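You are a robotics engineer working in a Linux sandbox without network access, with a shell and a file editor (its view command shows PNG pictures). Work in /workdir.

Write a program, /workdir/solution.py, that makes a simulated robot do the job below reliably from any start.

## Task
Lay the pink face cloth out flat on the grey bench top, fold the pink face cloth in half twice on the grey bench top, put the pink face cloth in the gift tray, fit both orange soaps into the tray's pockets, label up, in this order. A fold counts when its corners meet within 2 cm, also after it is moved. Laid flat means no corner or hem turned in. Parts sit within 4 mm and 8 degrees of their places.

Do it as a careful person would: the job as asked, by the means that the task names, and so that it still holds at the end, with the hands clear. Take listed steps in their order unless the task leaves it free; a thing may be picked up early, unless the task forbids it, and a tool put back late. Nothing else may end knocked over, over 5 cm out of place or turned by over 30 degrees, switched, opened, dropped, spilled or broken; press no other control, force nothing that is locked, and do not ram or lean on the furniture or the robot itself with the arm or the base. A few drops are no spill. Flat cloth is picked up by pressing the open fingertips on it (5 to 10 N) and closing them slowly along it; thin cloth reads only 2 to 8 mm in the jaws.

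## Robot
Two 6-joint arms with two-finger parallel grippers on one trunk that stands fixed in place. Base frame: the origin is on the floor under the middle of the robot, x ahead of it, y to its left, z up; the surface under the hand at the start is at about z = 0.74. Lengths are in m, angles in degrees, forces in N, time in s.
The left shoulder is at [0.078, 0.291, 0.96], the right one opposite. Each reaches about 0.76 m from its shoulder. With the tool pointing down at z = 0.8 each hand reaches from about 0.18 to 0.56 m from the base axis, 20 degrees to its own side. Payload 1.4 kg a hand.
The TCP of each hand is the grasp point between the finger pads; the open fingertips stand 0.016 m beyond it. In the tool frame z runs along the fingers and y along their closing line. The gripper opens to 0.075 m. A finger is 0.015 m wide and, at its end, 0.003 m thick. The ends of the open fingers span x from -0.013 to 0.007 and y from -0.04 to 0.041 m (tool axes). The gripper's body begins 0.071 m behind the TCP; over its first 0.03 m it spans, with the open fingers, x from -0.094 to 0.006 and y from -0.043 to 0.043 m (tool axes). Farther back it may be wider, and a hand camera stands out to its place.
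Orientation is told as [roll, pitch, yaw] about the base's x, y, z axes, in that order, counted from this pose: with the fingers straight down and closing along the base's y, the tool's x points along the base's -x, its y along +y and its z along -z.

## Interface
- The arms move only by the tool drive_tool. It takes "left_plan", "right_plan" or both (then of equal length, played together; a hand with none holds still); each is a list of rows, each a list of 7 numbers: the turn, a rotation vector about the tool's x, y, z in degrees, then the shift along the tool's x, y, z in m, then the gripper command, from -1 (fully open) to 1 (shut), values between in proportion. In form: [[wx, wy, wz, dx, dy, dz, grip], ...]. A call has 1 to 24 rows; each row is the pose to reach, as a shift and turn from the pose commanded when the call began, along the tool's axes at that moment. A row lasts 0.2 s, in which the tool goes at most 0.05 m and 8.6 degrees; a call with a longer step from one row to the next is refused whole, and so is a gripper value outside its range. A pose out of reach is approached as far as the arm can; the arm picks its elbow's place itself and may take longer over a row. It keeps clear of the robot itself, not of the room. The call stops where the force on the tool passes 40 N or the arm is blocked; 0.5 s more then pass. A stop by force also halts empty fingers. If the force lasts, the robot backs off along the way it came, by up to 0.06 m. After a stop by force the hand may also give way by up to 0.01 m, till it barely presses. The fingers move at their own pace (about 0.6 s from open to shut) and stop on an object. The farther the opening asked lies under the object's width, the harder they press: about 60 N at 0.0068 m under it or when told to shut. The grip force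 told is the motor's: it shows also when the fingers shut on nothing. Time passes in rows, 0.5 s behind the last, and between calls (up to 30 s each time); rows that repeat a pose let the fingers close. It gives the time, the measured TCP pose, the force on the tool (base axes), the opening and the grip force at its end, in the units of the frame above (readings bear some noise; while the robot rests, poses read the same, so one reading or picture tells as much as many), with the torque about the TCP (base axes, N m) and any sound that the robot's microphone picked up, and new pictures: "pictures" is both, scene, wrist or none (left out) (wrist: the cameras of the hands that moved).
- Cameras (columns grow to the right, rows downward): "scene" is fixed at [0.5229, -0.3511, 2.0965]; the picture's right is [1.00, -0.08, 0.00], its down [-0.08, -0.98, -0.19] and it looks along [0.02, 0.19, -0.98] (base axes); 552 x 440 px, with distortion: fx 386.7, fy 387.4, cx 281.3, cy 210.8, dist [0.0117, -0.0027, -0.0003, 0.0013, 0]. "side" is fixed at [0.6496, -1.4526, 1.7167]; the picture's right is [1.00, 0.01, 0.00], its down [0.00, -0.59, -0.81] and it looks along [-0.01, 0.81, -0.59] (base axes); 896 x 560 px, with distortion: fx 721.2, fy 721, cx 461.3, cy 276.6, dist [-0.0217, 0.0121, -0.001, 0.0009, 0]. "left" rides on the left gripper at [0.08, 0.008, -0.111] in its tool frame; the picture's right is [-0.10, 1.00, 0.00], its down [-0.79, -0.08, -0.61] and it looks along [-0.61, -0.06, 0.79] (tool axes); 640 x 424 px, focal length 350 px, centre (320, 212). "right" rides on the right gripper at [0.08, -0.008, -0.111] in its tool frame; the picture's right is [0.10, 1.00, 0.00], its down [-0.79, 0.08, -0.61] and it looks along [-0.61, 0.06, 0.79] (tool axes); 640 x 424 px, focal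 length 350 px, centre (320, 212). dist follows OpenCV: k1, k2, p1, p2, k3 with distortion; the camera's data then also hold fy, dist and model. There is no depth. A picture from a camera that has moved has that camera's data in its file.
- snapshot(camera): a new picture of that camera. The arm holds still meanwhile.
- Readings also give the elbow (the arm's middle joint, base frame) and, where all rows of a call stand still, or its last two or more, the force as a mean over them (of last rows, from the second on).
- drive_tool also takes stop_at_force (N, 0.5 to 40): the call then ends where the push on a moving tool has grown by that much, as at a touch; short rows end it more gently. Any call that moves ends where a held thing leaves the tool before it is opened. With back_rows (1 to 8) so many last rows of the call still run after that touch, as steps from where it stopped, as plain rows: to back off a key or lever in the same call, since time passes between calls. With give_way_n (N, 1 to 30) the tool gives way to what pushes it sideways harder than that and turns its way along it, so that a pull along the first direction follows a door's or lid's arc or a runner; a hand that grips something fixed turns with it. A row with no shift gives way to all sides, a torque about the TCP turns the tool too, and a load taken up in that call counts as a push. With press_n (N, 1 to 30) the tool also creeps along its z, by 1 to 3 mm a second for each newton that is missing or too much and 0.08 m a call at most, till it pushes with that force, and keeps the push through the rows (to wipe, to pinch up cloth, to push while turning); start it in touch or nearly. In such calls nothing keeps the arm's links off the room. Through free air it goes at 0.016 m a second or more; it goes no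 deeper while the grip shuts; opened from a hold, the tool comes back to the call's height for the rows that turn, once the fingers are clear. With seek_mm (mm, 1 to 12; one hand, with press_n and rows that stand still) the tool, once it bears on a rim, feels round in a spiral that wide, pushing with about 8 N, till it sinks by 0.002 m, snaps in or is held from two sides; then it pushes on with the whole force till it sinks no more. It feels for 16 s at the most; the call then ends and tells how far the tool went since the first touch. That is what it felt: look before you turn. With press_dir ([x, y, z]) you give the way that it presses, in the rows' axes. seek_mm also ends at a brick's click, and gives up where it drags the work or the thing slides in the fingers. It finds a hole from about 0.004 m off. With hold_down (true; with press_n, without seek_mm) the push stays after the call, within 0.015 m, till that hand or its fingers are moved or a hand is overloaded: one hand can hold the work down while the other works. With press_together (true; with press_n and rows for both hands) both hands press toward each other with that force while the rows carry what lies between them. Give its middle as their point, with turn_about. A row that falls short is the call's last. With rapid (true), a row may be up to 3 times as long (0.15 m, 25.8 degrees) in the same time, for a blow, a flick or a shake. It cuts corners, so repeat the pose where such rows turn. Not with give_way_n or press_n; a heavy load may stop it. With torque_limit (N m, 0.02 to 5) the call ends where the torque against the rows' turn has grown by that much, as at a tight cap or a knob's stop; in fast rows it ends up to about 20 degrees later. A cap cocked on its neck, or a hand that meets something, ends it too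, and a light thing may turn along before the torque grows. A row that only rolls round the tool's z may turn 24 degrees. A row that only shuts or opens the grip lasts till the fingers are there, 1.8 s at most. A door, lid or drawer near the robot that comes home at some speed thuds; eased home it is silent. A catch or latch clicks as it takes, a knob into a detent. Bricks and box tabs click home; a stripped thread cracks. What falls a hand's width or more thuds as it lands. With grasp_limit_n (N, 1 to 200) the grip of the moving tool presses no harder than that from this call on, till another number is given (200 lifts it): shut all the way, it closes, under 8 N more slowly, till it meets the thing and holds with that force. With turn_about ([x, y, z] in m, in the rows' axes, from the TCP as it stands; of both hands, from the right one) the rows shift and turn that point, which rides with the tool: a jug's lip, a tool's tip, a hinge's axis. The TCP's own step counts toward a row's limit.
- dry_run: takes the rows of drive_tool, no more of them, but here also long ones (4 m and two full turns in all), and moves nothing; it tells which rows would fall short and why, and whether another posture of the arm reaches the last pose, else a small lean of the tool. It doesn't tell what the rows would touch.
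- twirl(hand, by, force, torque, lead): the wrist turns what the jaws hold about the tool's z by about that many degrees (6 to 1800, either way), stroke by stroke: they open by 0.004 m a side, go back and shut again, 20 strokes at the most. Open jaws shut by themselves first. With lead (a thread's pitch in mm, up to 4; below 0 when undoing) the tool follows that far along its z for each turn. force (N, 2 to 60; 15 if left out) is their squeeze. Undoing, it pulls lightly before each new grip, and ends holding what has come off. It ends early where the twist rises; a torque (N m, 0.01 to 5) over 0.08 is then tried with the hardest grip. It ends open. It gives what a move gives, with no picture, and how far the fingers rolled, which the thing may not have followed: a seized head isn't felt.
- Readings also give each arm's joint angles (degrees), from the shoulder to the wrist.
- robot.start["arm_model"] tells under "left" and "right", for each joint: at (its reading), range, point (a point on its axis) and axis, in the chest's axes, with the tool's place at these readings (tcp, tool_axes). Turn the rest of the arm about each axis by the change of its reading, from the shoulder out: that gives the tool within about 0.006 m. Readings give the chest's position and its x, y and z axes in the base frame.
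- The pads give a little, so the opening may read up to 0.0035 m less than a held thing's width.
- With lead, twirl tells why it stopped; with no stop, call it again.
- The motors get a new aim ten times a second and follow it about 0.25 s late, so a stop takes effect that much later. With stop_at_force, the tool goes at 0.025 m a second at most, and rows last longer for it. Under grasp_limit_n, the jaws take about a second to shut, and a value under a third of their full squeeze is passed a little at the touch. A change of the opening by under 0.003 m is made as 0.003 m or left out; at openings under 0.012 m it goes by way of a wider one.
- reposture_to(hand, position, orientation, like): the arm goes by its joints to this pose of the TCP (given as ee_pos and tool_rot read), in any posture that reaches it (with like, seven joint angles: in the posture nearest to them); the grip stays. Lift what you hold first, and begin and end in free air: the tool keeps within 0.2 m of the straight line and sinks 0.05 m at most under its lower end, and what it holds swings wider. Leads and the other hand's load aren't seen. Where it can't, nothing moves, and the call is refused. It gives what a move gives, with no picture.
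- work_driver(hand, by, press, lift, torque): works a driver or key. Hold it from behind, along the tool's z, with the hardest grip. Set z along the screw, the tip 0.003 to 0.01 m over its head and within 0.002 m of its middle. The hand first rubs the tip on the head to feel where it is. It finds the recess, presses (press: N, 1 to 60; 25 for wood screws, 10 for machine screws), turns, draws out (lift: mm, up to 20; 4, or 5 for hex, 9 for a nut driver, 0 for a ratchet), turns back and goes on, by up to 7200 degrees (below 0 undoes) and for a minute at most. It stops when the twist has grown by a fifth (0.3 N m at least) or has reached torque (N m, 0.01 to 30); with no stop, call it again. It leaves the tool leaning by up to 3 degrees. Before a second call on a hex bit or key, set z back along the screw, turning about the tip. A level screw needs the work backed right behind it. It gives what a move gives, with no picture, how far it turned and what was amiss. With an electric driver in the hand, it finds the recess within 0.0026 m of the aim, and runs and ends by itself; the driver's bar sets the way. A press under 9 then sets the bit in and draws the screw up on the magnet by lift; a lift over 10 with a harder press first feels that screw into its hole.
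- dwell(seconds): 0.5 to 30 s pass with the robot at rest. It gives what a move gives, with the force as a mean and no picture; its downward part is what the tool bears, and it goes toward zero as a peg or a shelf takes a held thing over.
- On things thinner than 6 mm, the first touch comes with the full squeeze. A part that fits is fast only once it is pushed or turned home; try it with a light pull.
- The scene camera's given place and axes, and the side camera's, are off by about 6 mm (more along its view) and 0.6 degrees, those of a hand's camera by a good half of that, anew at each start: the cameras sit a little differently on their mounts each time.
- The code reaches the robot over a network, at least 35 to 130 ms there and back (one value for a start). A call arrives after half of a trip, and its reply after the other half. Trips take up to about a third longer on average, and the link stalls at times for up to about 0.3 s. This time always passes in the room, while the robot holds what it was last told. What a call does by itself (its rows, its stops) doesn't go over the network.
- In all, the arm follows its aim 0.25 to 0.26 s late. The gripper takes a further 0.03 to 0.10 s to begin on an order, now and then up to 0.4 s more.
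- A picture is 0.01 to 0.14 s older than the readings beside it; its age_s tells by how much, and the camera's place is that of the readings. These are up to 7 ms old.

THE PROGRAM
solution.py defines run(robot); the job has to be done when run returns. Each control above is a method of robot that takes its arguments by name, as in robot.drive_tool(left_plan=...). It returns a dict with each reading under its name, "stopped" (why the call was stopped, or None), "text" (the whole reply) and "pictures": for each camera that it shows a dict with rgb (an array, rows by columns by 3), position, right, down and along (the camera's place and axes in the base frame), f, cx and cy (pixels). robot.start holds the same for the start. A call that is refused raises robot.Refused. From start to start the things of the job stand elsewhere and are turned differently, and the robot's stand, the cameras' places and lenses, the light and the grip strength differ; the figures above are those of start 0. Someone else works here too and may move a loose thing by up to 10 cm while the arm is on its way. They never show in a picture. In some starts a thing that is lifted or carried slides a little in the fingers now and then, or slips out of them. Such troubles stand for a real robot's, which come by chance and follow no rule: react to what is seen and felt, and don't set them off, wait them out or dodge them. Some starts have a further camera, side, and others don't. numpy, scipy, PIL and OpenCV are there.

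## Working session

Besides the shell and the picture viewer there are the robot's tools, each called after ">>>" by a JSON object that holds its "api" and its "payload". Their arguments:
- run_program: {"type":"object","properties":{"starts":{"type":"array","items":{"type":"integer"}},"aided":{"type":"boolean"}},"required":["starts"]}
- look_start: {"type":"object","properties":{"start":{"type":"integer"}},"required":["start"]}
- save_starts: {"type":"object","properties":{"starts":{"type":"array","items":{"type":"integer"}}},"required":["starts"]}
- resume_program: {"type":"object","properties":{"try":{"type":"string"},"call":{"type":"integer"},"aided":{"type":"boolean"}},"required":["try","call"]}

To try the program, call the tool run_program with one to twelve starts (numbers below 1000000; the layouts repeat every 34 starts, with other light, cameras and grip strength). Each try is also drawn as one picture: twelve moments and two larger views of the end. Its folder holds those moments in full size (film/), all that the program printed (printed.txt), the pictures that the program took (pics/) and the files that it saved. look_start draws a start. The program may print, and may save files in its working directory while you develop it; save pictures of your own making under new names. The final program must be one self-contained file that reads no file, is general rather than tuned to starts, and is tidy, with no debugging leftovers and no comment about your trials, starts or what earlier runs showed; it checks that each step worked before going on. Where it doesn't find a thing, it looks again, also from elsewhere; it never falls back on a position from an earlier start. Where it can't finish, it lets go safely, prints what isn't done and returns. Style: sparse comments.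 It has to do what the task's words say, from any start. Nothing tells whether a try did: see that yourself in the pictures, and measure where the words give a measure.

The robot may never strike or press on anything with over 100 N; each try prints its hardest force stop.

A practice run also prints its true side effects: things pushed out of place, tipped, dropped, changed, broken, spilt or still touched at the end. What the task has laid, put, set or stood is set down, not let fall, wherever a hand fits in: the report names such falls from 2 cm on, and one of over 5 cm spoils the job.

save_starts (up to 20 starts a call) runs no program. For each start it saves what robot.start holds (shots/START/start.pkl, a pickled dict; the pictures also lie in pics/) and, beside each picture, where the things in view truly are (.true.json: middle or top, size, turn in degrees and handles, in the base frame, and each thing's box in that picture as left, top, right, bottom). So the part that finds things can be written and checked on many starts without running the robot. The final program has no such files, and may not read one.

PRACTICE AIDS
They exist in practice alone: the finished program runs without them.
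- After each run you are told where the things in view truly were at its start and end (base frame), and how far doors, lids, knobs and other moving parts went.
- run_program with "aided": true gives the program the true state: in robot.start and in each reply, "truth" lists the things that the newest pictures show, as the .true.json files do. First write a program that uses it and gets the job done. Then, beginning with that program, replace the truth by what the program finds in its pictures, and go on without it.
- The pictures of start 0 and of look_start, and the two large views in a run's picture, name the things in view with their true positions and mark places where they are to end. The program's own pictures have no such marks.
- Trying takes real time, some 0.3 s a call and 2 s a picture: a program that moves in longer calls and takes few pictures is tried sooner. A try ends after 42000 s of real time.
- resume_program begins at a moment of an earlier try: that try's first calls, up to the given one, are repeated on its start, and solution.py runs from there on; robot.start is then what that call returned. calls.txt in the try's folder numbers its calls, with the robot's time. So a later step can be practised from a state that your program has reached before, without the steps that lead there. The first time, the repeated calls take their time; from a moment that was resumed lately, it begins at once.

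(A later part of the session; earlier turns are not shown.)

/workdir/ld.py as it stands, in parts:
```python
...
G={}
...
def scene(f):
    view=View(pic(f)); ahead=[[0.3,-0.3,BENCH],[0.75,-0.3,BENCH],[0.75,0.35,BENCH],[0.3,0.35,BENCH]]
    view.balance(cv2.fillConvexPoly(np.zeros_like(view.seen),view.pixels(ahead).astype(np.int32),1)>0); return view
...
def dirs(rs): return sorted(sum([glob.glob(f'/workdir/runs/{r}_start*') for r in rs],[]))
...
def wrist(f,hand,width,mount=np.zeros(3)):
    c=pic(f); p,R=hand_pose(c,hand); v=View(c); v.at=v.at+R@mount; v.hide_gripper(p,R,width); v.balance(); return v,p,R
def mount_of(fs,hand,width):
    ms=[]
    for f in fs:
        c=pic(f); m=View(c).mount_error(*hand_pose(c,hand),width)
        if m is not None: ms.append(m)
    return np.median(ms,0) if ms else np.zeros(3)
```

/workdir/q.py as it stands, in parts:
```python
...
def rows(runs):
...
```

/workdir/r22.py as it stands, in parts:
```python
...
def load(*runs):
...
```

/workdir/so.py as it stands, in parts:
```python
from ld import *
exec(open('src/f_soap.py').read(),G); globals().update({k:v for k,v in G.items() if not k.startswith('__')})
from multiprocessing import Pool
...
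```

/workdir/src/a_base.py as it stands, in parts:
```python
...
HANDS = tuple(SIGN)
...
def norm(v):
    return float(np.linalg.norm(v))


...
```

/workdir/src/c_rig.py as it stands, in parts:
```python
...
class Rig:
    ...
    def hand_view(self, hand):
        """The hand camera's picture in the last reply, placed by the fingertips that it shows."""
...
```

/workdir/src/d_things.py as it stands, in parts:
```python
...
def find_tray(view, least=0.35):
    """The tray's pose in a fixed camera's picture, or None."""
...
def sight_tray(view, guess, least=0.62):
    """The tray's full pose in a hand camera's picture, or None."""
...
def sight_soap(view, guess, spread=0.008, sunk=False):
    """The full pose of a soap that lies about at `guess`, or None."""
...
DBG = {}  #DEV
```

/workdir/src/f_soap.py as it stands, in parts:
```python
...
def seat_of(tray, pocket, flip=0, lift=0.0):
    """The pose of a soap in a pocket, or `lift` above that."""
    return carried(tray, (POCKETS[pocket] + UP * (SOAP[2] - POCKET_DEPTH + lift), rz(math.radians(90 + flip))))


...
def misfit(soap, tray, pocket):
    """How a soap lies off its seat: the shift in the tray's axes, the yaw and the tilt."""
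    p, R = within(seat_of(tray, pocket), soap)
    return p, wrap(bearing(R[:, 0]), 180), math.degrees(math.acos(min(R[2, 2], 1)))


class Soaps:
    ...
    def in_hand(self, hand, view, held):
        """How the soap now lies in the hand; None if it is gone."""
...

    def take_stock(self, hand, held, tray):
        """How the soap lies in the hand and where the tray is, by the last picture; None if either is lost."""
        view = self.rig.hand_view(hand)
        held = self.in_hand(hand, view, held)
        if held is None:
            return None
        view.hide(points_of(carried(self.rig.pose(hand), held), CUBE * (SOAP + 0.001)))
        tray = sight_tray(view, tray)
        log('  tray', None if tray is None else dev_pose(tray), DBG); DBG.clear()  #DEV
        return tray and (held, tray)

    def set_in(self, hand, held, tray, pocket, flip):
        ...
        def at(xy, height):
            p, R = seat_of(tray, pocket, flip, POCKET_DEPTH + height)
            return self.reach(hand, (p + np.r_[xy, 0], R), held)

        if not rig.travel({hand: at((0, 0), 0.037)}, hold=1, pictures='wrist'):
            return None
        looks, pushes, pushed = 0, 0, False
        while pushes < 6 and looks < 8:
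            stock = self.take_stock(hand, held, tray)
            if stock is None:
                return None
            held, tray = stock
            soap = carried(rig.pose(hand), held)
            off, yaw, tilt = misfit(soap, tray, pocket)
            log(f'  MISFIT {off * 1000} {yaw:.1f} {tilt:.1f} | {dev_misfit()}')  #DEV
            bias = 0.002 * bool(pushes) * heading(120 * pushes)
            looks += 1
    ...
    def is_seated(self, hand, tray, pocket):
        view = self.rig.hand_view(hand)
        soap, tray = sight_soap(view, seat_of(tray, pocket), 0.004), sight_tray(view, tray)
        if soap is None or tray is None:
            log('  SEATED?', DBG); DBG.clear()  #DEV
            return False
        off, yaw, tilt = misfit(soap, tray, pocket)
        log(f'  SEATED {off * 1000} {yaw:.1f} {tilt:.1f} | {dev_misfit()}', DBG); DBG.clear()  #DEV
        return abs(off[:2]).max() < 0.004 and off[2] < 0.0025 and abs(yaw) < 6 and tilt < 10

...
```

```bash
cd /workdir; python3 - <<'E'
s=open('src/f_soap.py').read()
s=s.replace('''    def take_stock(self, hand, held, tray):
        """How the soap lies in the hand and where the tray is, by the last picture; None if either is lost."""
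        view = self.rig.hand_view(hand)
        held = self.in_hand(hand, view, held)
        if held is None:
            return None
''','''    def take_stock(self, hand, held, tray, sunk):
        """How the soap lies in the hand and where the tray is, by the last picture; None if either is lost."""
        view = self.rig.hand_view(hand)
        seen = self.in_hand(hand, view, held)
        if seen is None:
            return None
        # Down in the tray, the soap's edges are easily mixed up with the wood's.
        held = held if sunk else seen
''')
s=s.replace("self.take_stock(hand, held, tray)","self.take_stock(hand, held, tray, pushed)")
s=s.replace("sight_soap(view, seat_of(tray, pocket), 0.004)","sight_soap(view, seat_of(tray, pocket), 0.004, True)")
open('src/f_soap.py','w').write(s)
E
cat > so2.py <<'E'
from ld import *
exec(open('src/f_soap.py').read(),G); globals().update({k:v for k,v in G.items() if not k.startswith('__')})
from multiprocessing import Pool
num=lambda f:int(f.split('/')[-1].split('_')[0])
def one(d):
    d+='/pics/'; out=[]
    sc=sorted(glob.glob(d+'*_scene.png'),key=num)
    for hand in HANDS:
      mount=mount_of([d+f'000_{hand}.png'],hand,0.075)
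      for A,B in list(zip(sc,sc[1:]+[d+'9999_']))[-2:]:
        fs=[f for f in sorted(glob.glob(d+f'*_{hand}.png'),key=num) if num(A)<num(f)<num(B)]
        if len(fs)<6: continue
        tray=find_tray(scene(A)); v,p,R=wrist(fs[-1],hand,0.06,mount); t=sight_tray(v,tray)
        if t is None: out.append(d+' no tray'); continue
        k=int(np.argmin([norm(seat_of(t,k)[0]-p) for k in (0,1)])); r=[]
        for sunk in (False,True):
            s=sight_soap(v,seat_of(t,k),0.004,sunk)
            r.append('None' if s is None else '{} {:.1f} {:.1f} s{}'.format((misfit(s,t,k)[0]*1000).round(1),*misfit(s,t,k)[1:],max(DBG['soap'])))
        out.append(f"{d[14:-6]} {num(fs[-1])} "+' | '.join(r))
    return out
if __name__=='__main__':
    for o in Pool(2).map(one,dirs(sys.argv[1:])): print('\n'.join(o))
E
OMP_NUM_THREADS=1 python3 so2.py 076; ls runs | cut -c1-3 | uniq | tr '\n' ' '; grep -l SEATED runs/*/log.txt | cut -c6-8 | uniq -c
```

```text
076_start228 353 [-0.6  2.  -1.9] -0.0 8.5 s0.95 | [-0.5  1.3 -1.5] -0.1 4.5 s1.0
076_start228 383 [ 1.3  1.5 -1. ] 0.1 2.4 s1.0 | [ 1.3  1.6 -1.1] -0.0 4.8 s1.0
076_start229 231 [-1.5  0.5 -2. ] -0.3 2.1 s0.93 | [-0.8  0.7 -1. ] -0.4 1.3 s1.0
076_start229 265 [ 0.3  0.1 -1.3] 0.3 2.6 s0.88 | [ 0.9  0.2 -0.4] 0.2 1.9 s1.0

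076_start231 219 [-0.9 -0.5 -1.1] -0.4 5.6 s0.98 | [-0.9 -0.1 -0.9] -0.4 3.5 s1.0
076_start231 248 [-1.3  0.9 12.3] -0.6 6.6 s0.99 | [-1.2  1.  12.2] -0.6 6.0 s1.0
076_start232 660 [-1.   0.1  0.1] 0.2 2.0 s0.9 | [-1.1  0.2  0.2] 0.2 1.9 s1.0
076_start232 694 [-0.8  0.4 -0. ] -0.2 0.6 s0.81 | [-0.9  0.4 -0.1] -0.2 0.7 s0.98
076_start233 220 [-0.4 -0.3 -0.3] 0.3 3.6 s0.99 | [-0.4 -0.2 -0.3] 0.3 2.9 s1.0
076_start233 250 [-0.1 -1.3 -1.1] 0.2 3.3 s1.0 | [-0.1 -1.3 -1.3] 0.1 3.5 s1.0
076_start234 225 [-2.2  0.2  1. ] 0.0 5.0 s0.99 | [-2.2  0.5  1.2] -0.1 3.6 s1.0
076_start234 267 [ 0.4 -0.4 -0.2] 0.8 5.8 s0.97 | [ 0.4 -0.   0.1] 0.5 3.7 s1.0
076_start235 287 [ 1.2  0.8 -1.1] 0.2 1.1 s0.85 | [ 0.9  0.7 -0.6] 0.2 0.7 s1.0
076_start235 316 [ 0.8 -0.8  0.1] -0.4 6.6 s0.97 | [ 0.9 -0.3  0.2] -0.1 3.6 s1.0
076_start236 227 [-0.8  1.  -0.9] -0.1 6.2 s0.97 | [-0.9  0.5 -0.6] 0.1 3.5 s1.0
076_start236 250 [-0.6  1.2 -1.4] -0.0 8.4 s0.97 | [-0.6  0.3 -0.9] -0.1 3.8 s1.0
076_start237 721 [ 0.8 -1.1 -0.9] -0.4 3.3 s0.99 | [ 0.8 -1.2 -1. ] -0.5 3.8 s1.0
076_start237 748 [ 1.3 -0.7  0.4] -0.2 2.9 s1.0 | [ 1.3 -0.7  0.4] -0.2 2.6 s1.0
076_start238 217 [ 0.3  1.5 -1. ] 0.0 3.7 s0.99 | [ 0.4  1.3 -0.9] -0.1 2.9 s1.0
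076_start238 259 [-1.  -0.8 -0.6] 0.0 0.6 s0.84 | [-0.9 -0.8 -0.5] 0.0 0.6 s0.99
076_start239 1632 [ 0.5 -0.6 -0.9] -0.5 4.6 s0.98 | [ 0.6 -0.4 -0.9] -0.4 3.5 s1.0
076_start239 1657 [ 0.6 -0.7 -0.1] -0.6 3.4 s0.98 | [ 0.6 -0.7 -0.2] -0.7 3.5 s1.0
003 004 005 006 007 008 009 010 011 012 013 014 015 016 017 018 019 020 021 022 023 024 025 026 027 028 029 030 031 032 033 034 035 036 037 038 039 040 041 042 044 045 046 047 049 050 051 052 053 054 055 056 057 058 059 060 061 062 063 064 065 066 067 068 069 070 071 072 073 074 075 076 077       4 011
      1 013
      8 014
      4 028
     10 045
      9 046
     11 058
     12 068
```

>>> {"api": "look_start", "payload": {"start": 18}}

```text
time_s: 0.0
left_ee_pos: [0.2624, 0.3805, 1.0233]
left_tool_rot: [-0.2, -0.1, -0.7]
left_wrist_force: [-0.3, -0.7, 0.1]
left_torque: [0.0, -0.02, -0.02]
left_width: 0.075
left_finger_force: 0.0
left_joint angles: [-18.1, -2.2, 0.0, 96.9, 85.3, 89.8, -18.9]
left_elbow: [0.069, 0.3031, 1.2241]
right_ee_pos: [0.3164, -0.3467, 0.9583]
right_tool_rot: [-0.4, 0.9, -0.5]
right_wrist_force: [0.2, -0.2, 1.2]
right_torque: [0.0, -0.03, 0.0]
right_width: 0.075
right_finger_force: 0.1
right_joint angles: [-8.6, 7.9, 0.0, 101.2, 71.8, 90.5, -8.1]
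right_elbow: [0.116, -0.308, 1.2211]
chest position: [-0.0, -0.0001, 0.9601]
chest axes: [[1.0, 0.0, 0.0], [0.0, 1.0, 0.0], [0.0, 0.0, 1.0]]
pictures: runs/078_start18/pics/000_scene.png, runs/078_start18/pics/000_right.png, runs/078_start18/pics/000_left.png, runs/078_start18/pics/000_side.png
```

```bash
cd /workdir; ls -d runs/*_start{18,52,86,120,222,358,698,732,766,800} 2>/dev/null; ls shots | tr '\n' ' '; python3 - <<'E'
import json,glob
for s in range(34):
    f=glob.glob(f'/workdir/shots/{s}/pics/*scene.true.json')
    if not f: continue
    t=json.load(open(f[0]))
    t=t if isinstance(t,list) else t.get('things',t)
    o=[]
    for x in t:
        if x['name'] in('pink face cloth','grey bench top','wooden gift tray','white soap tray'): o.append((x['name'][:5],[round(v,2) for v in (x.get('centre') or x.get('top') or x.get('middle'))[:2]],x.get('yaw')))
    print(s,o)
E
```

```text
runs/058_start222
runs/073_start18
runs/078_start18
0 1 10 11 12 13 14 15 16 17 18 19 2 20 21 22 23 24 25 26 27 28 29 3 30 31 32 33 36 38 39 4 44 5 500 501 502 503 504 505 506 507 508 509 510 511 512 513 514 515 516 517 518 519 53 6 63 7 8 9 0 [('pink ', [0.62, 0.23], None), ('grey ', [0.59, -0.13], -90.0), ('woode', [0.52, -0.18], 151.0), ('white', [0.28, -0.27], -98.0)]
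1 [('pink ', [0.52, 0.22], None), ('grey ', [0.55, -0.18], -90.0), ('woode', [0.41, -0.32], -84.0), ('white', [0.24, -0.32], -90.0)]
2 [('pink ', [0.69, 0.33], None), ('grey ', [0.59, -0.13], -90.0), ('woode', [0.54, -0.2], 169.0), ('white', [0.28, -0.27], -97.0)]
3 [('pink ', [0.61, 0.21], None), ('grey ', [0.55, -0.18], -90.0), ('woode', [0.47, -0.21], -136.0), ('white', [0.24, -0.29], -84.0)]
4 [('pink ', [0.62, 0.21], None), ('grey ', [0.55, -0.18], -90.0), ('woode', [0.44, -0.24], -79.0), ('white', [0.24, -0.31], -87.0)]
5 [('pink ', [0.59, 0.41], None), ('grey ', [0.59, -0.03], -90.0), ('woode', [0.55, -0.21], -109.0), ('white', [0.29, -0.14], -91.0)]
6 [('pink ', [0.56, 0.28], None), ('grey ', [0.55, -0.18], -90.0), ('woode', [0.46, -0.26], -167.0), ('white', [0.23, -0.26], -102.0)]
7 [('pink ', [0.59, 0.24], None), ('grey ', [0.55, -0.13], -90.0), ('woode', [0.5, -0.31], -116.0), ('white', [0.24, -0.26], -95.0)]
8 [('pink ', [0.6, 0.23], None), ('grey ', [0.55, -0.18], -90.0), ('woode', [0.45, -0.33], 159.0), ('white', [0.23, -0.32], -98.0)]
9 [('pink ', [0.58, 0.41], None), ('grey ', [0.59, -0.03], -90.0), ('woode', [0.53, -0.08], -146.0), ('white', [0.28, -0.14], -103.0)]
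10 [('pink ', [0.61, 0.45], None), ('grey ', [0.59, -0.03], -90.0), ('woode', [0.53, -0.2], -140.0), ('white', [0.28, -0.17], -98.0)]
11 [('pink ', [0.59, 0.24], None), ('grey ', [0.59, -0.18], -90.0), ('woode', [0.49, -0.32], -78.0), ('white', [0.29, -0.32], -99.0)]
12 [('pink ', [0.59, 0.34], None), ('grey ', [0.55, -0.08], -90.0), ('woode', [0.43, -0.24], -77.0), ('white', [0.24, -0.19], -98.0)]
13 [('pink ', [0.62, 0.34], None), ('grey ', [0.65, -0.13], -90.0), ('woode', [0.53, -0.18], -79.0), ('white', [0.33, -0.22], -106.0)]
14 [('pink ', [0.64, 0.21], None), ('grey ', [0.65, -0.23], -90.0), ('woode', [0.58, -0.39], 135.0), ('white', [0.33, -0.33], -91.0)]
15 [('pink ', [0.58, 0.36], None), ('grey ', [0.55, -0.08], -90.0), ('woode', [0.45, -0.14], -107.0), ('white', [0.25, -0.21], -91.0)]
16 [('pink ', [0.57, 0.23], None), ('grey ', [0.59, -0.23], -90.0), ('woode', [0.5, -0.45], -158.0), ('white', [0.29, -0.37], -90.0)]
17 [('pink ', [0.6, 0.19], None), ('grey ', [0.59, -0.23], -90.0), ('woode', [0.51, -0.35], -177.0), ('white', [0.3, -0.35], -85.0)]
18 [('pink ', [0.24, 0.67], None), ('grey ', [0.58, 0.33], -45.0), ('woode', [0.61, 0.13], -43.0), ('white', [0.46, 0.01], -56.0)]
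19 [('pink ', [0.59, 0.44], None), ('grey ', [0.59, -0.03], -90.0), ('woode', [0.49, -0.25], 72.0), ('white', [0.28, -0.17], -100.0)]
20 [('pink ', [0.58, 0.25], None), ('grey ', [0.59, -0.18], -90.0), ('woode', [0.47, -0.3], -90.0), ('white', [0.27, -0.3], -102.0)]
21 [('pink ', [0.56, 0.27], None), ('grey ', [0.55, -0.13], -90.0), ('woode', [0.49, -0.31], -108.0), ('white', [0.23, -0.25], -89.0)]
22 [('pink ', [0.58, 0.28], None), ('grey ', [0.55, -0.13], -90.0), ('woode', [0.46, -0.32], 144.0), ('white', [0.24, -0.27], -90.0)]
23 [('pink ', [0.66, 0.21], None), ('grey ', [0.59, -0.23], -90.0), ('woode', [0.52, -0.39], -137.0), ('white', [0.28, -0.36], -90.0)]
24 [('pink ', [0.57, 0.31], None), ('grey ', [0.55, -0.08], -90.0), ('woode', [0.49, -0.13], -164.0), ('white', [0.23, -0.2], -91.0)]
25 [('pink ', [0.64, 0.33], None), ('grey ', [0.55, -0.08], -90.0), ('woode', [0.46, -0.25], -176.0), ('white', [0.25, -0.22], -88.0)]
26 [('pink ', [0.57, 0.23], None), ('grey ', [0.55, -0.18], -90.0), ('woode', [0.42, -0.36], 76.0), ('white', [0.23, -0.32], -95.0)]
27 [('pink ', [0.59, 0.23], None), ('grey ', [0.55, -0.18], -90.0), ('woode', [0.46, -0.27], -113.0), ('white', [0.24, -0.3], -83.0)]
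28 [('pink ', [0.61, 0.4], None), ('grey ', [0.65, -0.03], -90.0), ('woode', [0.56, -0.23], 106.0), ('white', [0.34, -0.15], -92.0)]
29 [('pink ', [0.55, 0.19], None), ('grey ', [0.55, -0.23], -90.0), ('woode', [0.42, -0.44], 90.0), ('white', [0.23, -0.34], -114.0)]
30 [('pink ', [0.56, 0.28], None), ('grey ', [0.55, -0.18], -90.0), ('woode', [0.45, -0.37], 103.0), ('white', [0.24, -0.3], -77.0)]
31 [('pink ', [0.59, 0.4], None), ('grey ', [0.55, -0.03], -90.0), ('woode', [0.46, -0.14], -106.0), ('white', [0.25, -0.17], -98.0)]
32 [('pink ', [0.49, 0.31], None), ('grey ', [0.55, -0.13], -90.0), ('woode', [0.48, -0.24], 162.0), ('white', [0.25, -0.27], -94.0)]
33 [('pink ', [0.56, 0.27], None), ('grey ', [0.55, -0.13], -90.0), ('woode', [0.45, -0.27], -119.0), ('white', [0.22, -0.27], -103.0)]
```

```bash
cd /workdir; python3 - <<'E'
import cv2,numpy as np
a=cv2.imread('runs/078_start18/pics/000_scene.png'); b=cv2.imread('runs/078_start18/pics/000_side.png')
a=cv2.resize(a,None,fx=560/a.shape[0],fy=560/a.shape[0])
cv2.imwrite('v/m0.png',np.hstack([a,cv2.resize(b,None,fx=560/b.shape[0],fy=560/b.shape[0])]))
E
cat shots/18/pics/*scene.true.json | head -c 2500; echo; cat runs/073_start18/printed.txt; grep -v "^  " runs/073_start18/log.txt | cut -c1-200 | head -40; sed -n 28,204p src/a_base.py
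```

```text
{"time_s": 0.0, "things": [{"name": "pink face cloth", "centre": [0.242, 0.672, 0.758], "corners": [[0.162, 0.574, 0.745], [0.369, 0.7, 0.759], [0.286, 0.744, 0.757], [0.14, 0.649, 0.749]], "top_z": 0.792, "own_corners": [[0.217, 0.686, 0.743], [0.162, 0.574, 0.745], [0.208, 0.58, 0.764], [0.345, 0.669, 0.744]], "lies_open": 0.37, "box": [194, 329, 263, 375]}, {"name": "grey bench top", "top": [0.583, 0.329, 0.74], "size": [1.18, 0.78], "yaw": -45.0}, {"name": "gift tray", "top": [0.588, 0.155, 0.745], "size": [0.194, 0.194], "yaw": -43.0}, {"name": "wooden gift tray", "centre": [0.61, 0.133, 0.756], "size": [0.268, 0.206, 0.032], "yaw": -43.0, "tilt": 0, "foot_top_z": [0.74, 0.772], "box": [208, 140, 271, 215]}, {"name": "lemongrass guest soap", "centre": [0.439, 0.045, 0.754], "size": [0.052, 0.04, 0.02], "yaw": -56.0, "tilt": 0, "foot_top_z": [0.744, 0.764], "box": [281, 177, 292, 191]}, {"name": "lemongrass guest soap", "centre": [0.482, -0.02, 0.754], "size": [0.052, 0.04, 0.02], "yaw": -56.0, "tilt": 0, "foot_top_z": [0.744, 0.764], "box": [282, 159, 293, 173]}, {"name": "white soap tray", "centre": [0.46, 0.013, 0.744], "size": [0.17, 0.066, 0.008], "yaw": -56.0, "tilt": 0, "foot_top_z": [0.74, 0.748], "box": [278, 155, 296, 197]}]}
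    return float(np.linalg.norm(v))


def unit(v):
    return np.asarray(v, float) / max(norm(v), 1e-9)


def bearing(v):
    return math.degrees(math.atan2(v[1], v[0]))


def heading(a):
    return np.array([math.cos(math.radians(a)), math.sin(math.radians(a))])


def left_of(v):
    return np.array([-v[1], v[0]])


def wrap(a, period=360):
    return (a + period / 2) % period - period / 2


def rx(a):
    c, s = math.cos(a), math.sin(a)
    return np.array([[1, 0, 0], [0, c, -s], [0, s, c]])


def ry(a):
    c, s = math.cos(a), math.sin(a)
    return np.array([[c, 0, s], [0, 1, 0], [-s, 0, c]])


def rz(a):
    c, s = math.cos(a), math.sin(a)
    return np.array([[c, -s, 0], [s, c, 0], [0, 0, 1]])


def turn_of(vector):
    return cv2.Rodrigues(np.asarray(vector, float))[0]


def turn_between(a, b):
    return Rot.from_matrix(a.T @ b).as_rotvec()


def tool(yaw, pitch=0.0, roll=0.0):
    """Fingers down and closing across `yaw`; pitch points them along it, roll to its left."""
    return rz(math.radians(yaw)) @ rx(math.radians(roll)) @ ry(-math.radians(pitch)) @ DOWN


def over(xy, height, R):
    """TCP position that has the fingertips `height` above the bench at xy."""
    return np.array([xy[0], xy[1], BENCH + height]) - TIP * R[:, 2]


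def tips(p, R):
    return p + TIP * R[:, 2]


# ---------------------------------------------------------------- arm model

UPPER, FORE, WRIST, BEND = 0.264, 0.2522, 0.0737, math.radians(13.76)
HAND = np.array([0.044, 0.0, 0.1666])
LIMITS = np.radians([[-144, 169], [-84, 114], [38, 171], [-82, 82], [7, 173], [-112, 112]])
STIFFNESS = np.array([80.0, 80.0, 80.0, 10.0, 10.0, 10.0])
FRICTION = np.radians([0.3, 1.2, 0.9, 0.65, 0.4, 0.55])
# Spheres round the gripper, the wrist and the camera: tool x, y, z and radius.
BULK = np.array([[0, 0.03, 0, 0.012], [0, -0.03, 0, 0.012], [-0.02, 0.04, -0.09, 0.022],
                 [-0.02, -0.04, -0.09, 0.022], [-0.06, 0, -0.095, 0.045],
                 [-0.044, 0, -0.1666, 0.069], [0.09, 0, -0.111, 0.02]])
PLATFORM = np.array([0.175, 0.41, 0.865])


def base_of(hand):
    return np.array([0.06, 0.3 * SIGN[hand], 0.96])


def forward(hand, q):
    """TCP position, orientation and position Jacobian at joint angles q."""
    s = SIGN[hand]
    A = rz(-s * q[0])

    def link(a):
        return A[:, 0] * math.sin(a) + UP * math.cos(a)

    shoulder = base_of(hand) + 0.02 * A[:, 0]
    elbow = shoulder + UPPER * link(q[1])
    knuckle = elbow + FORE * link(q[1] + q[2] - BEND)
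    pitch = q[1] + q[2] + q[3]
    wrist = knuckle + WRIST * link(pitch)
    B = A @ ry(pitch - math.pi)
    C = B @ rx(s * (q[4] - math.pi / 2))
    R = C @ rz(s * q[5]) @ DOWN
    p = wrist + R @ HAND
    axes = np.array([-s * UP, A[:, 1], A[:, 1], A[:, 1], s * B[:, 0], s * C[:, 2]])
    points = np.array([base_of(hand), shoulder, elbow, knuckle, wrist, wrist])
    return p, R, np.cross(axes, p - points).T


def inverse(hand, p, R):
    s = SIGN[hand]
    w = p - R @ HAND - base_of(hand)
    azimuth = math.atan2(w[1], w[0])
    M = rz(-azimuth) @ R @ DOWN
    pitch = math.atan2(M[0, 2], M[2, 2]) + math.pi
    x = math.hypot(w[0], w[1]) - 0.02 - WRIST * math.sin(pitch)
    z = w[2] - WRIST * math.cos(pitch)
    k = (x * x + z * z - UPPER ** 2 - FORE ** 2) / (2 * UPPER * FORE)
    if abs(k) > 1:
        return None
    bend = math.acos(k)
    lift = math.atan2(x, z) - math.atan2(FORE * math.sin(bend), UPPER + FORE * k)
    side = math.asin(-max(-1.0, min(1.0, M[1, 2])))
    return np.array([-s * azimuth, lift, bend + BEND, pitch - lift - bend - BEND,
                     s * side + math.pi / 2, s * math.atan2(M[1, 0], M[1, 1])])


def reaches(hand, p, R):
    q = inverse(hand, p, R)
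    if q is None or (q < LIMITS[:, 0]).any() or (q > LIMITS[:, 1]).any():
        return False
    centres = p + BULK[:, :3] @ R.T
    beyond = np.maximum(np.c_[centres[:, 0], abs(centres[:, 1]), centres[:, 2]] - PLATFORM, 0)
    post = np.linalg.norm(centres[:, :2] - base_of(hand)[:2], axis=1) - 0.06
    return bool((np.minimum(np.linalg.norm(beyond, axis=1), post) > BULK[:, 3]).all())


def gap_between(a, b):
    """Free room between two grippers at poses a and b."""
    ca, cb = a[0] + BULK[:, :3] @ a[1].T, b[0] + BULK[:, :3] @ b[1].T
    return float((np.linalg.norm(ca[:, None] - cb, axis=2) - BULK[:, 3, None] - BULK[:, 3]).min())


def leaning(hand, xy, height, R):
    """The pose nearest to R with the fingertips at a place, leaning as far as the reach needs."""
    out = unit(np.asarray(xy) - base_of(hand)[:2])
    axis = np.array([out[1], -out[0], 0])
    for twist in (0, 10, -10, 20, -20, 35, -35):
        for tilt in [*range(0, 76, 2), *range(-2, -30, -2)]:
            Q = turn_of(axis * math.radians(tilt)) @ rz(math.radians(twist)) @ R
            if reaches(hand, over(xy, height, Q), Q):
                return over(xy, height, Q), Q
    raise Failed(f'the {hand} hand cannot reach [{xy[0]:.2f}, {xy[1]:.2f}]')


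def grasps(hand, xy, wanted, slack=0):
    """Ways to set the fingertips down at xy, near one of the (yaw, roll) wanted: (cost, orientation)."""
    found = []
    margin = 0.012 * unit(np.asarray(xy) - base_of(hand)[:2])
    for rank, (yaw, roll) in enumerate(wanted):
        for off in range(-slack, slack + 1, 10 if slack > 20 else 5):
            for pitch in range(-32, 37, 4):
                R = tool(yaw + off, pitch, roll)
                if all(reaches(hand, over(xy + k * margin, z, R), R) for k, z in ((-0.5, -0.02), (1, 0), (1, 0.04))):
                    found.append((abs(off) + 0.7 * abs(pitch) + 12 * rank, R))
    return sorted(found, key=lambda f: f[0])


def across(direction):
    """Both ways of closing the fingers across a direction."""
    return [(bearing(direction), 0), (bearing(direction) + 180, 0)]


def along(inward, lean):
    """Both ways of closing the fingers along a direction, pointing into it by `lean`."""
    return [(bearing(inward) - 90, lean), (bearing(inward) + 90, -lean)]


def yaw_of(R):
    return bearing(R[:, 1]) - 90


def pitch_of(R):
    return math.degrees(math.asin(R[:2, 2] @ heading(yaw_of(R))))

cat: runs/073_start18/printed.txt: No such file or directory
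grep: runs/073_start18/log.txt: No such file or directory
```

View /workdir/v/m0.png

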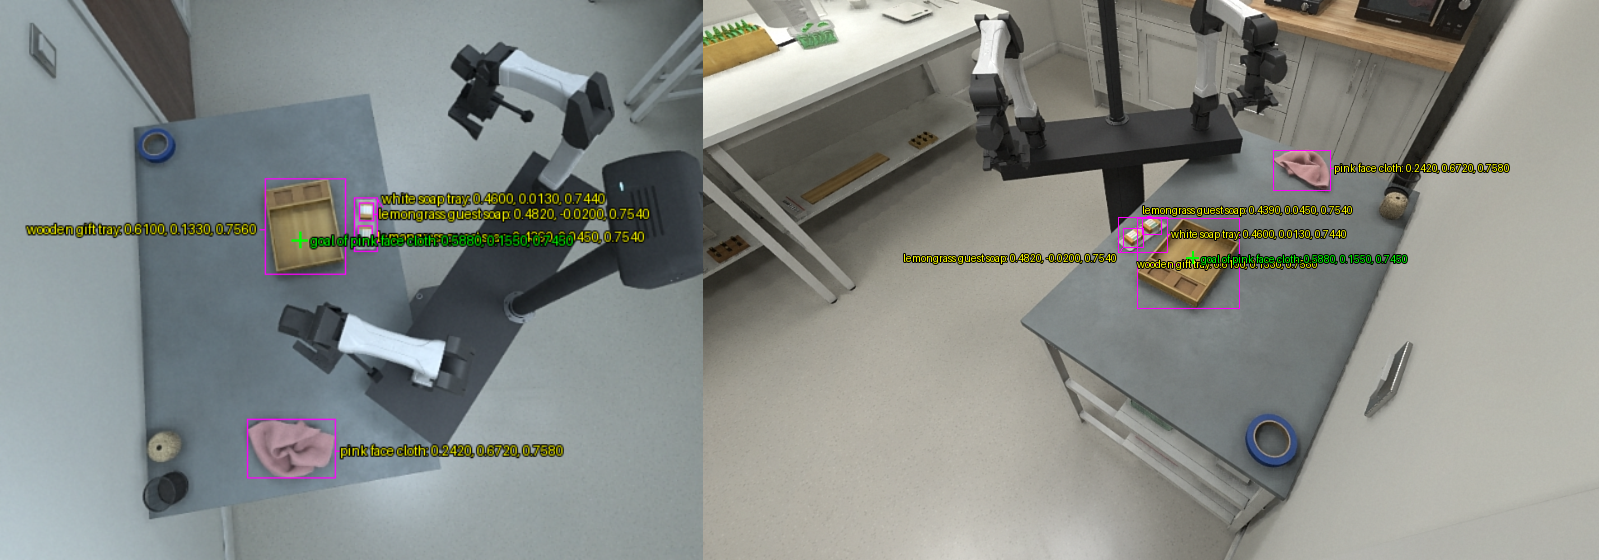

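```bash
cd /workdir; python3 - <<'E'
from q import rows,f
import numpy as np,collections
n=collections.Counter()
for r in ['056','057','058','059','060','061','062','063','064','065','066','067','068','069','070','071','072','073','074','075','077']:
    for c in rows([r]):
        if 'f1' in c: n['f1']+=1
        if 'fold2' in c: n['f2']+=1
        bad1='f1' in c and max(np.hypot(*c['f1'][:2]),np.hypot(*c['f1'][2:]))>23
        bad2='fold2' in c and c['fold2m']>22
        if bad1 or bad2: print(c['name'],'f1',f(c['f1']),'| f2',f(c.get('fold2',[])),c.get('fold2m'),c.get('fold2z'),*c['notes'])
print(n)
E
```

```text
056_131 f1 -12 -12  -9 -13 | f2 -11  11 -11  24   0  14 26.0 [3.0, 11.0, 19.0, 23.0]
056_206 f1  -9 -13  -5 -11 | f2 -10   8 -35   7 -16  -4 36.0 [3.0, 7.0, 5.0, 21.0]
057_342 f1   1 -12  -2  -6 | f2  -9  -3 -12   6  -1  19 23.0 [3.0, 12.0, 25.0, 26.0] -:level right 
058_218 f1  -6 -23  10 -22 | f2 -23   6 -20  11  -7  22 24.0 [3.0, 5.0, 17.0, 23.0]
058_223 f1   5  -8  18 -17 | f2  -7  -6 -10  -2   4  20 28.0 [3.0, 8.0, 26.0, 24.0] 1:again 2:thin 0.0052 W:again
058_225 f1   5 -10  16 -13 | f2  -8  -6 -10  -5   7   9 23.0 [3.0, 7.0, 23.0, 30.0] 1:again
058_226 f1 -11 -18  14 -24 | f2 -18  10 -13   0 -13  15 21.0 [3.0, 6.0, 17.0, 26.0] 1:again
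060_681 f1   0 -13   9 -13 | f2 -12   0 -13   2   4  17 23.0 [3.0, 7.0, 23.0, 29.0]
060_684 f1   4  -5   4 -17 | f2  -4  -5  -4   3   9  15 23.0 [3.0, 8.0, 26.0, 23.0]
060_694 f1  -4 -16  10 -19 | f2 -16   3 -11  -2 -10  21 23.0 [3.0, 7.0, 18.0, 24.0]
061_718 f1  13   2 -14   2 | f2   3 -14 -15  11  14   1 31.0 [3.0, 6.0, 27.0, 23.0] W:again
061_728 f1  -1 -17   4 -21 | f2 -16   2 -10   0  16   1 32.0 [3.0, 6.0, 19.0, 21.0] 2:thin 0.0055 W:again W:again
062_693 f1   1 -11   2 -18 | f2 -12  -2 -19   9  15   4 34.0 [3.0, 7.0, 15.0, 22.0] -:stopped in r
062_694 f1   1 -15   3 -23 | f2 -12   0  -8   4   1   5 14.0 [3.0, 7.0, 20.0, 26.0]
062_696 f1  -2 -15  12 -20 | f2 -14   3 -10   1   1   8 15.0 [3.0, 9.0, 16.0, 22.0]
062_703 f1   4  -8  15 -18 | f2  -8  -5 -10  -3   6  13 22.0 [3.0, 8.0, 18.0, 28.0] 2:again
063_686 f1   7  -5   7 -13 | f2  -8  -6 -11   2  14   1 25.0 [3.0, 7.0, 17.0, 22.0] -:level right  1:stopped in r W:again
063_703 f1  -3 -13   5 -23 | f2 -13   5 -10   7  -1  13 15.0 [3.0, 9.0, 19.0, 26.0] W:again W:again
068_706 f1  -3 -13  16 -17 | f2 -14   1 -11  -1  -6  17 18.0 [3.0, 7.0, 20.0, 26.0] -:level right 
068_712 f1  -2 -15  10 -13 | f2 -14   0 -16   2   1  21 26.0 [3.0, 8.0, 19.0, 26.0]
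068_720 f1   7  -9  10 -15 | f2 -10  -8 -11   5   3  11 23.0 [3.0, 12.0, 21.0, 25.0] -:level right  1:level right  1:again 1:again
075_784 f1  -1 -16   8 -15 | f2 -13  -1 -13   5  14   4 27.0 [3.0, 7.0, 18.0, 29.0] -:level right  1:again
Counter({'f1': 130, 'f2': 130})
```

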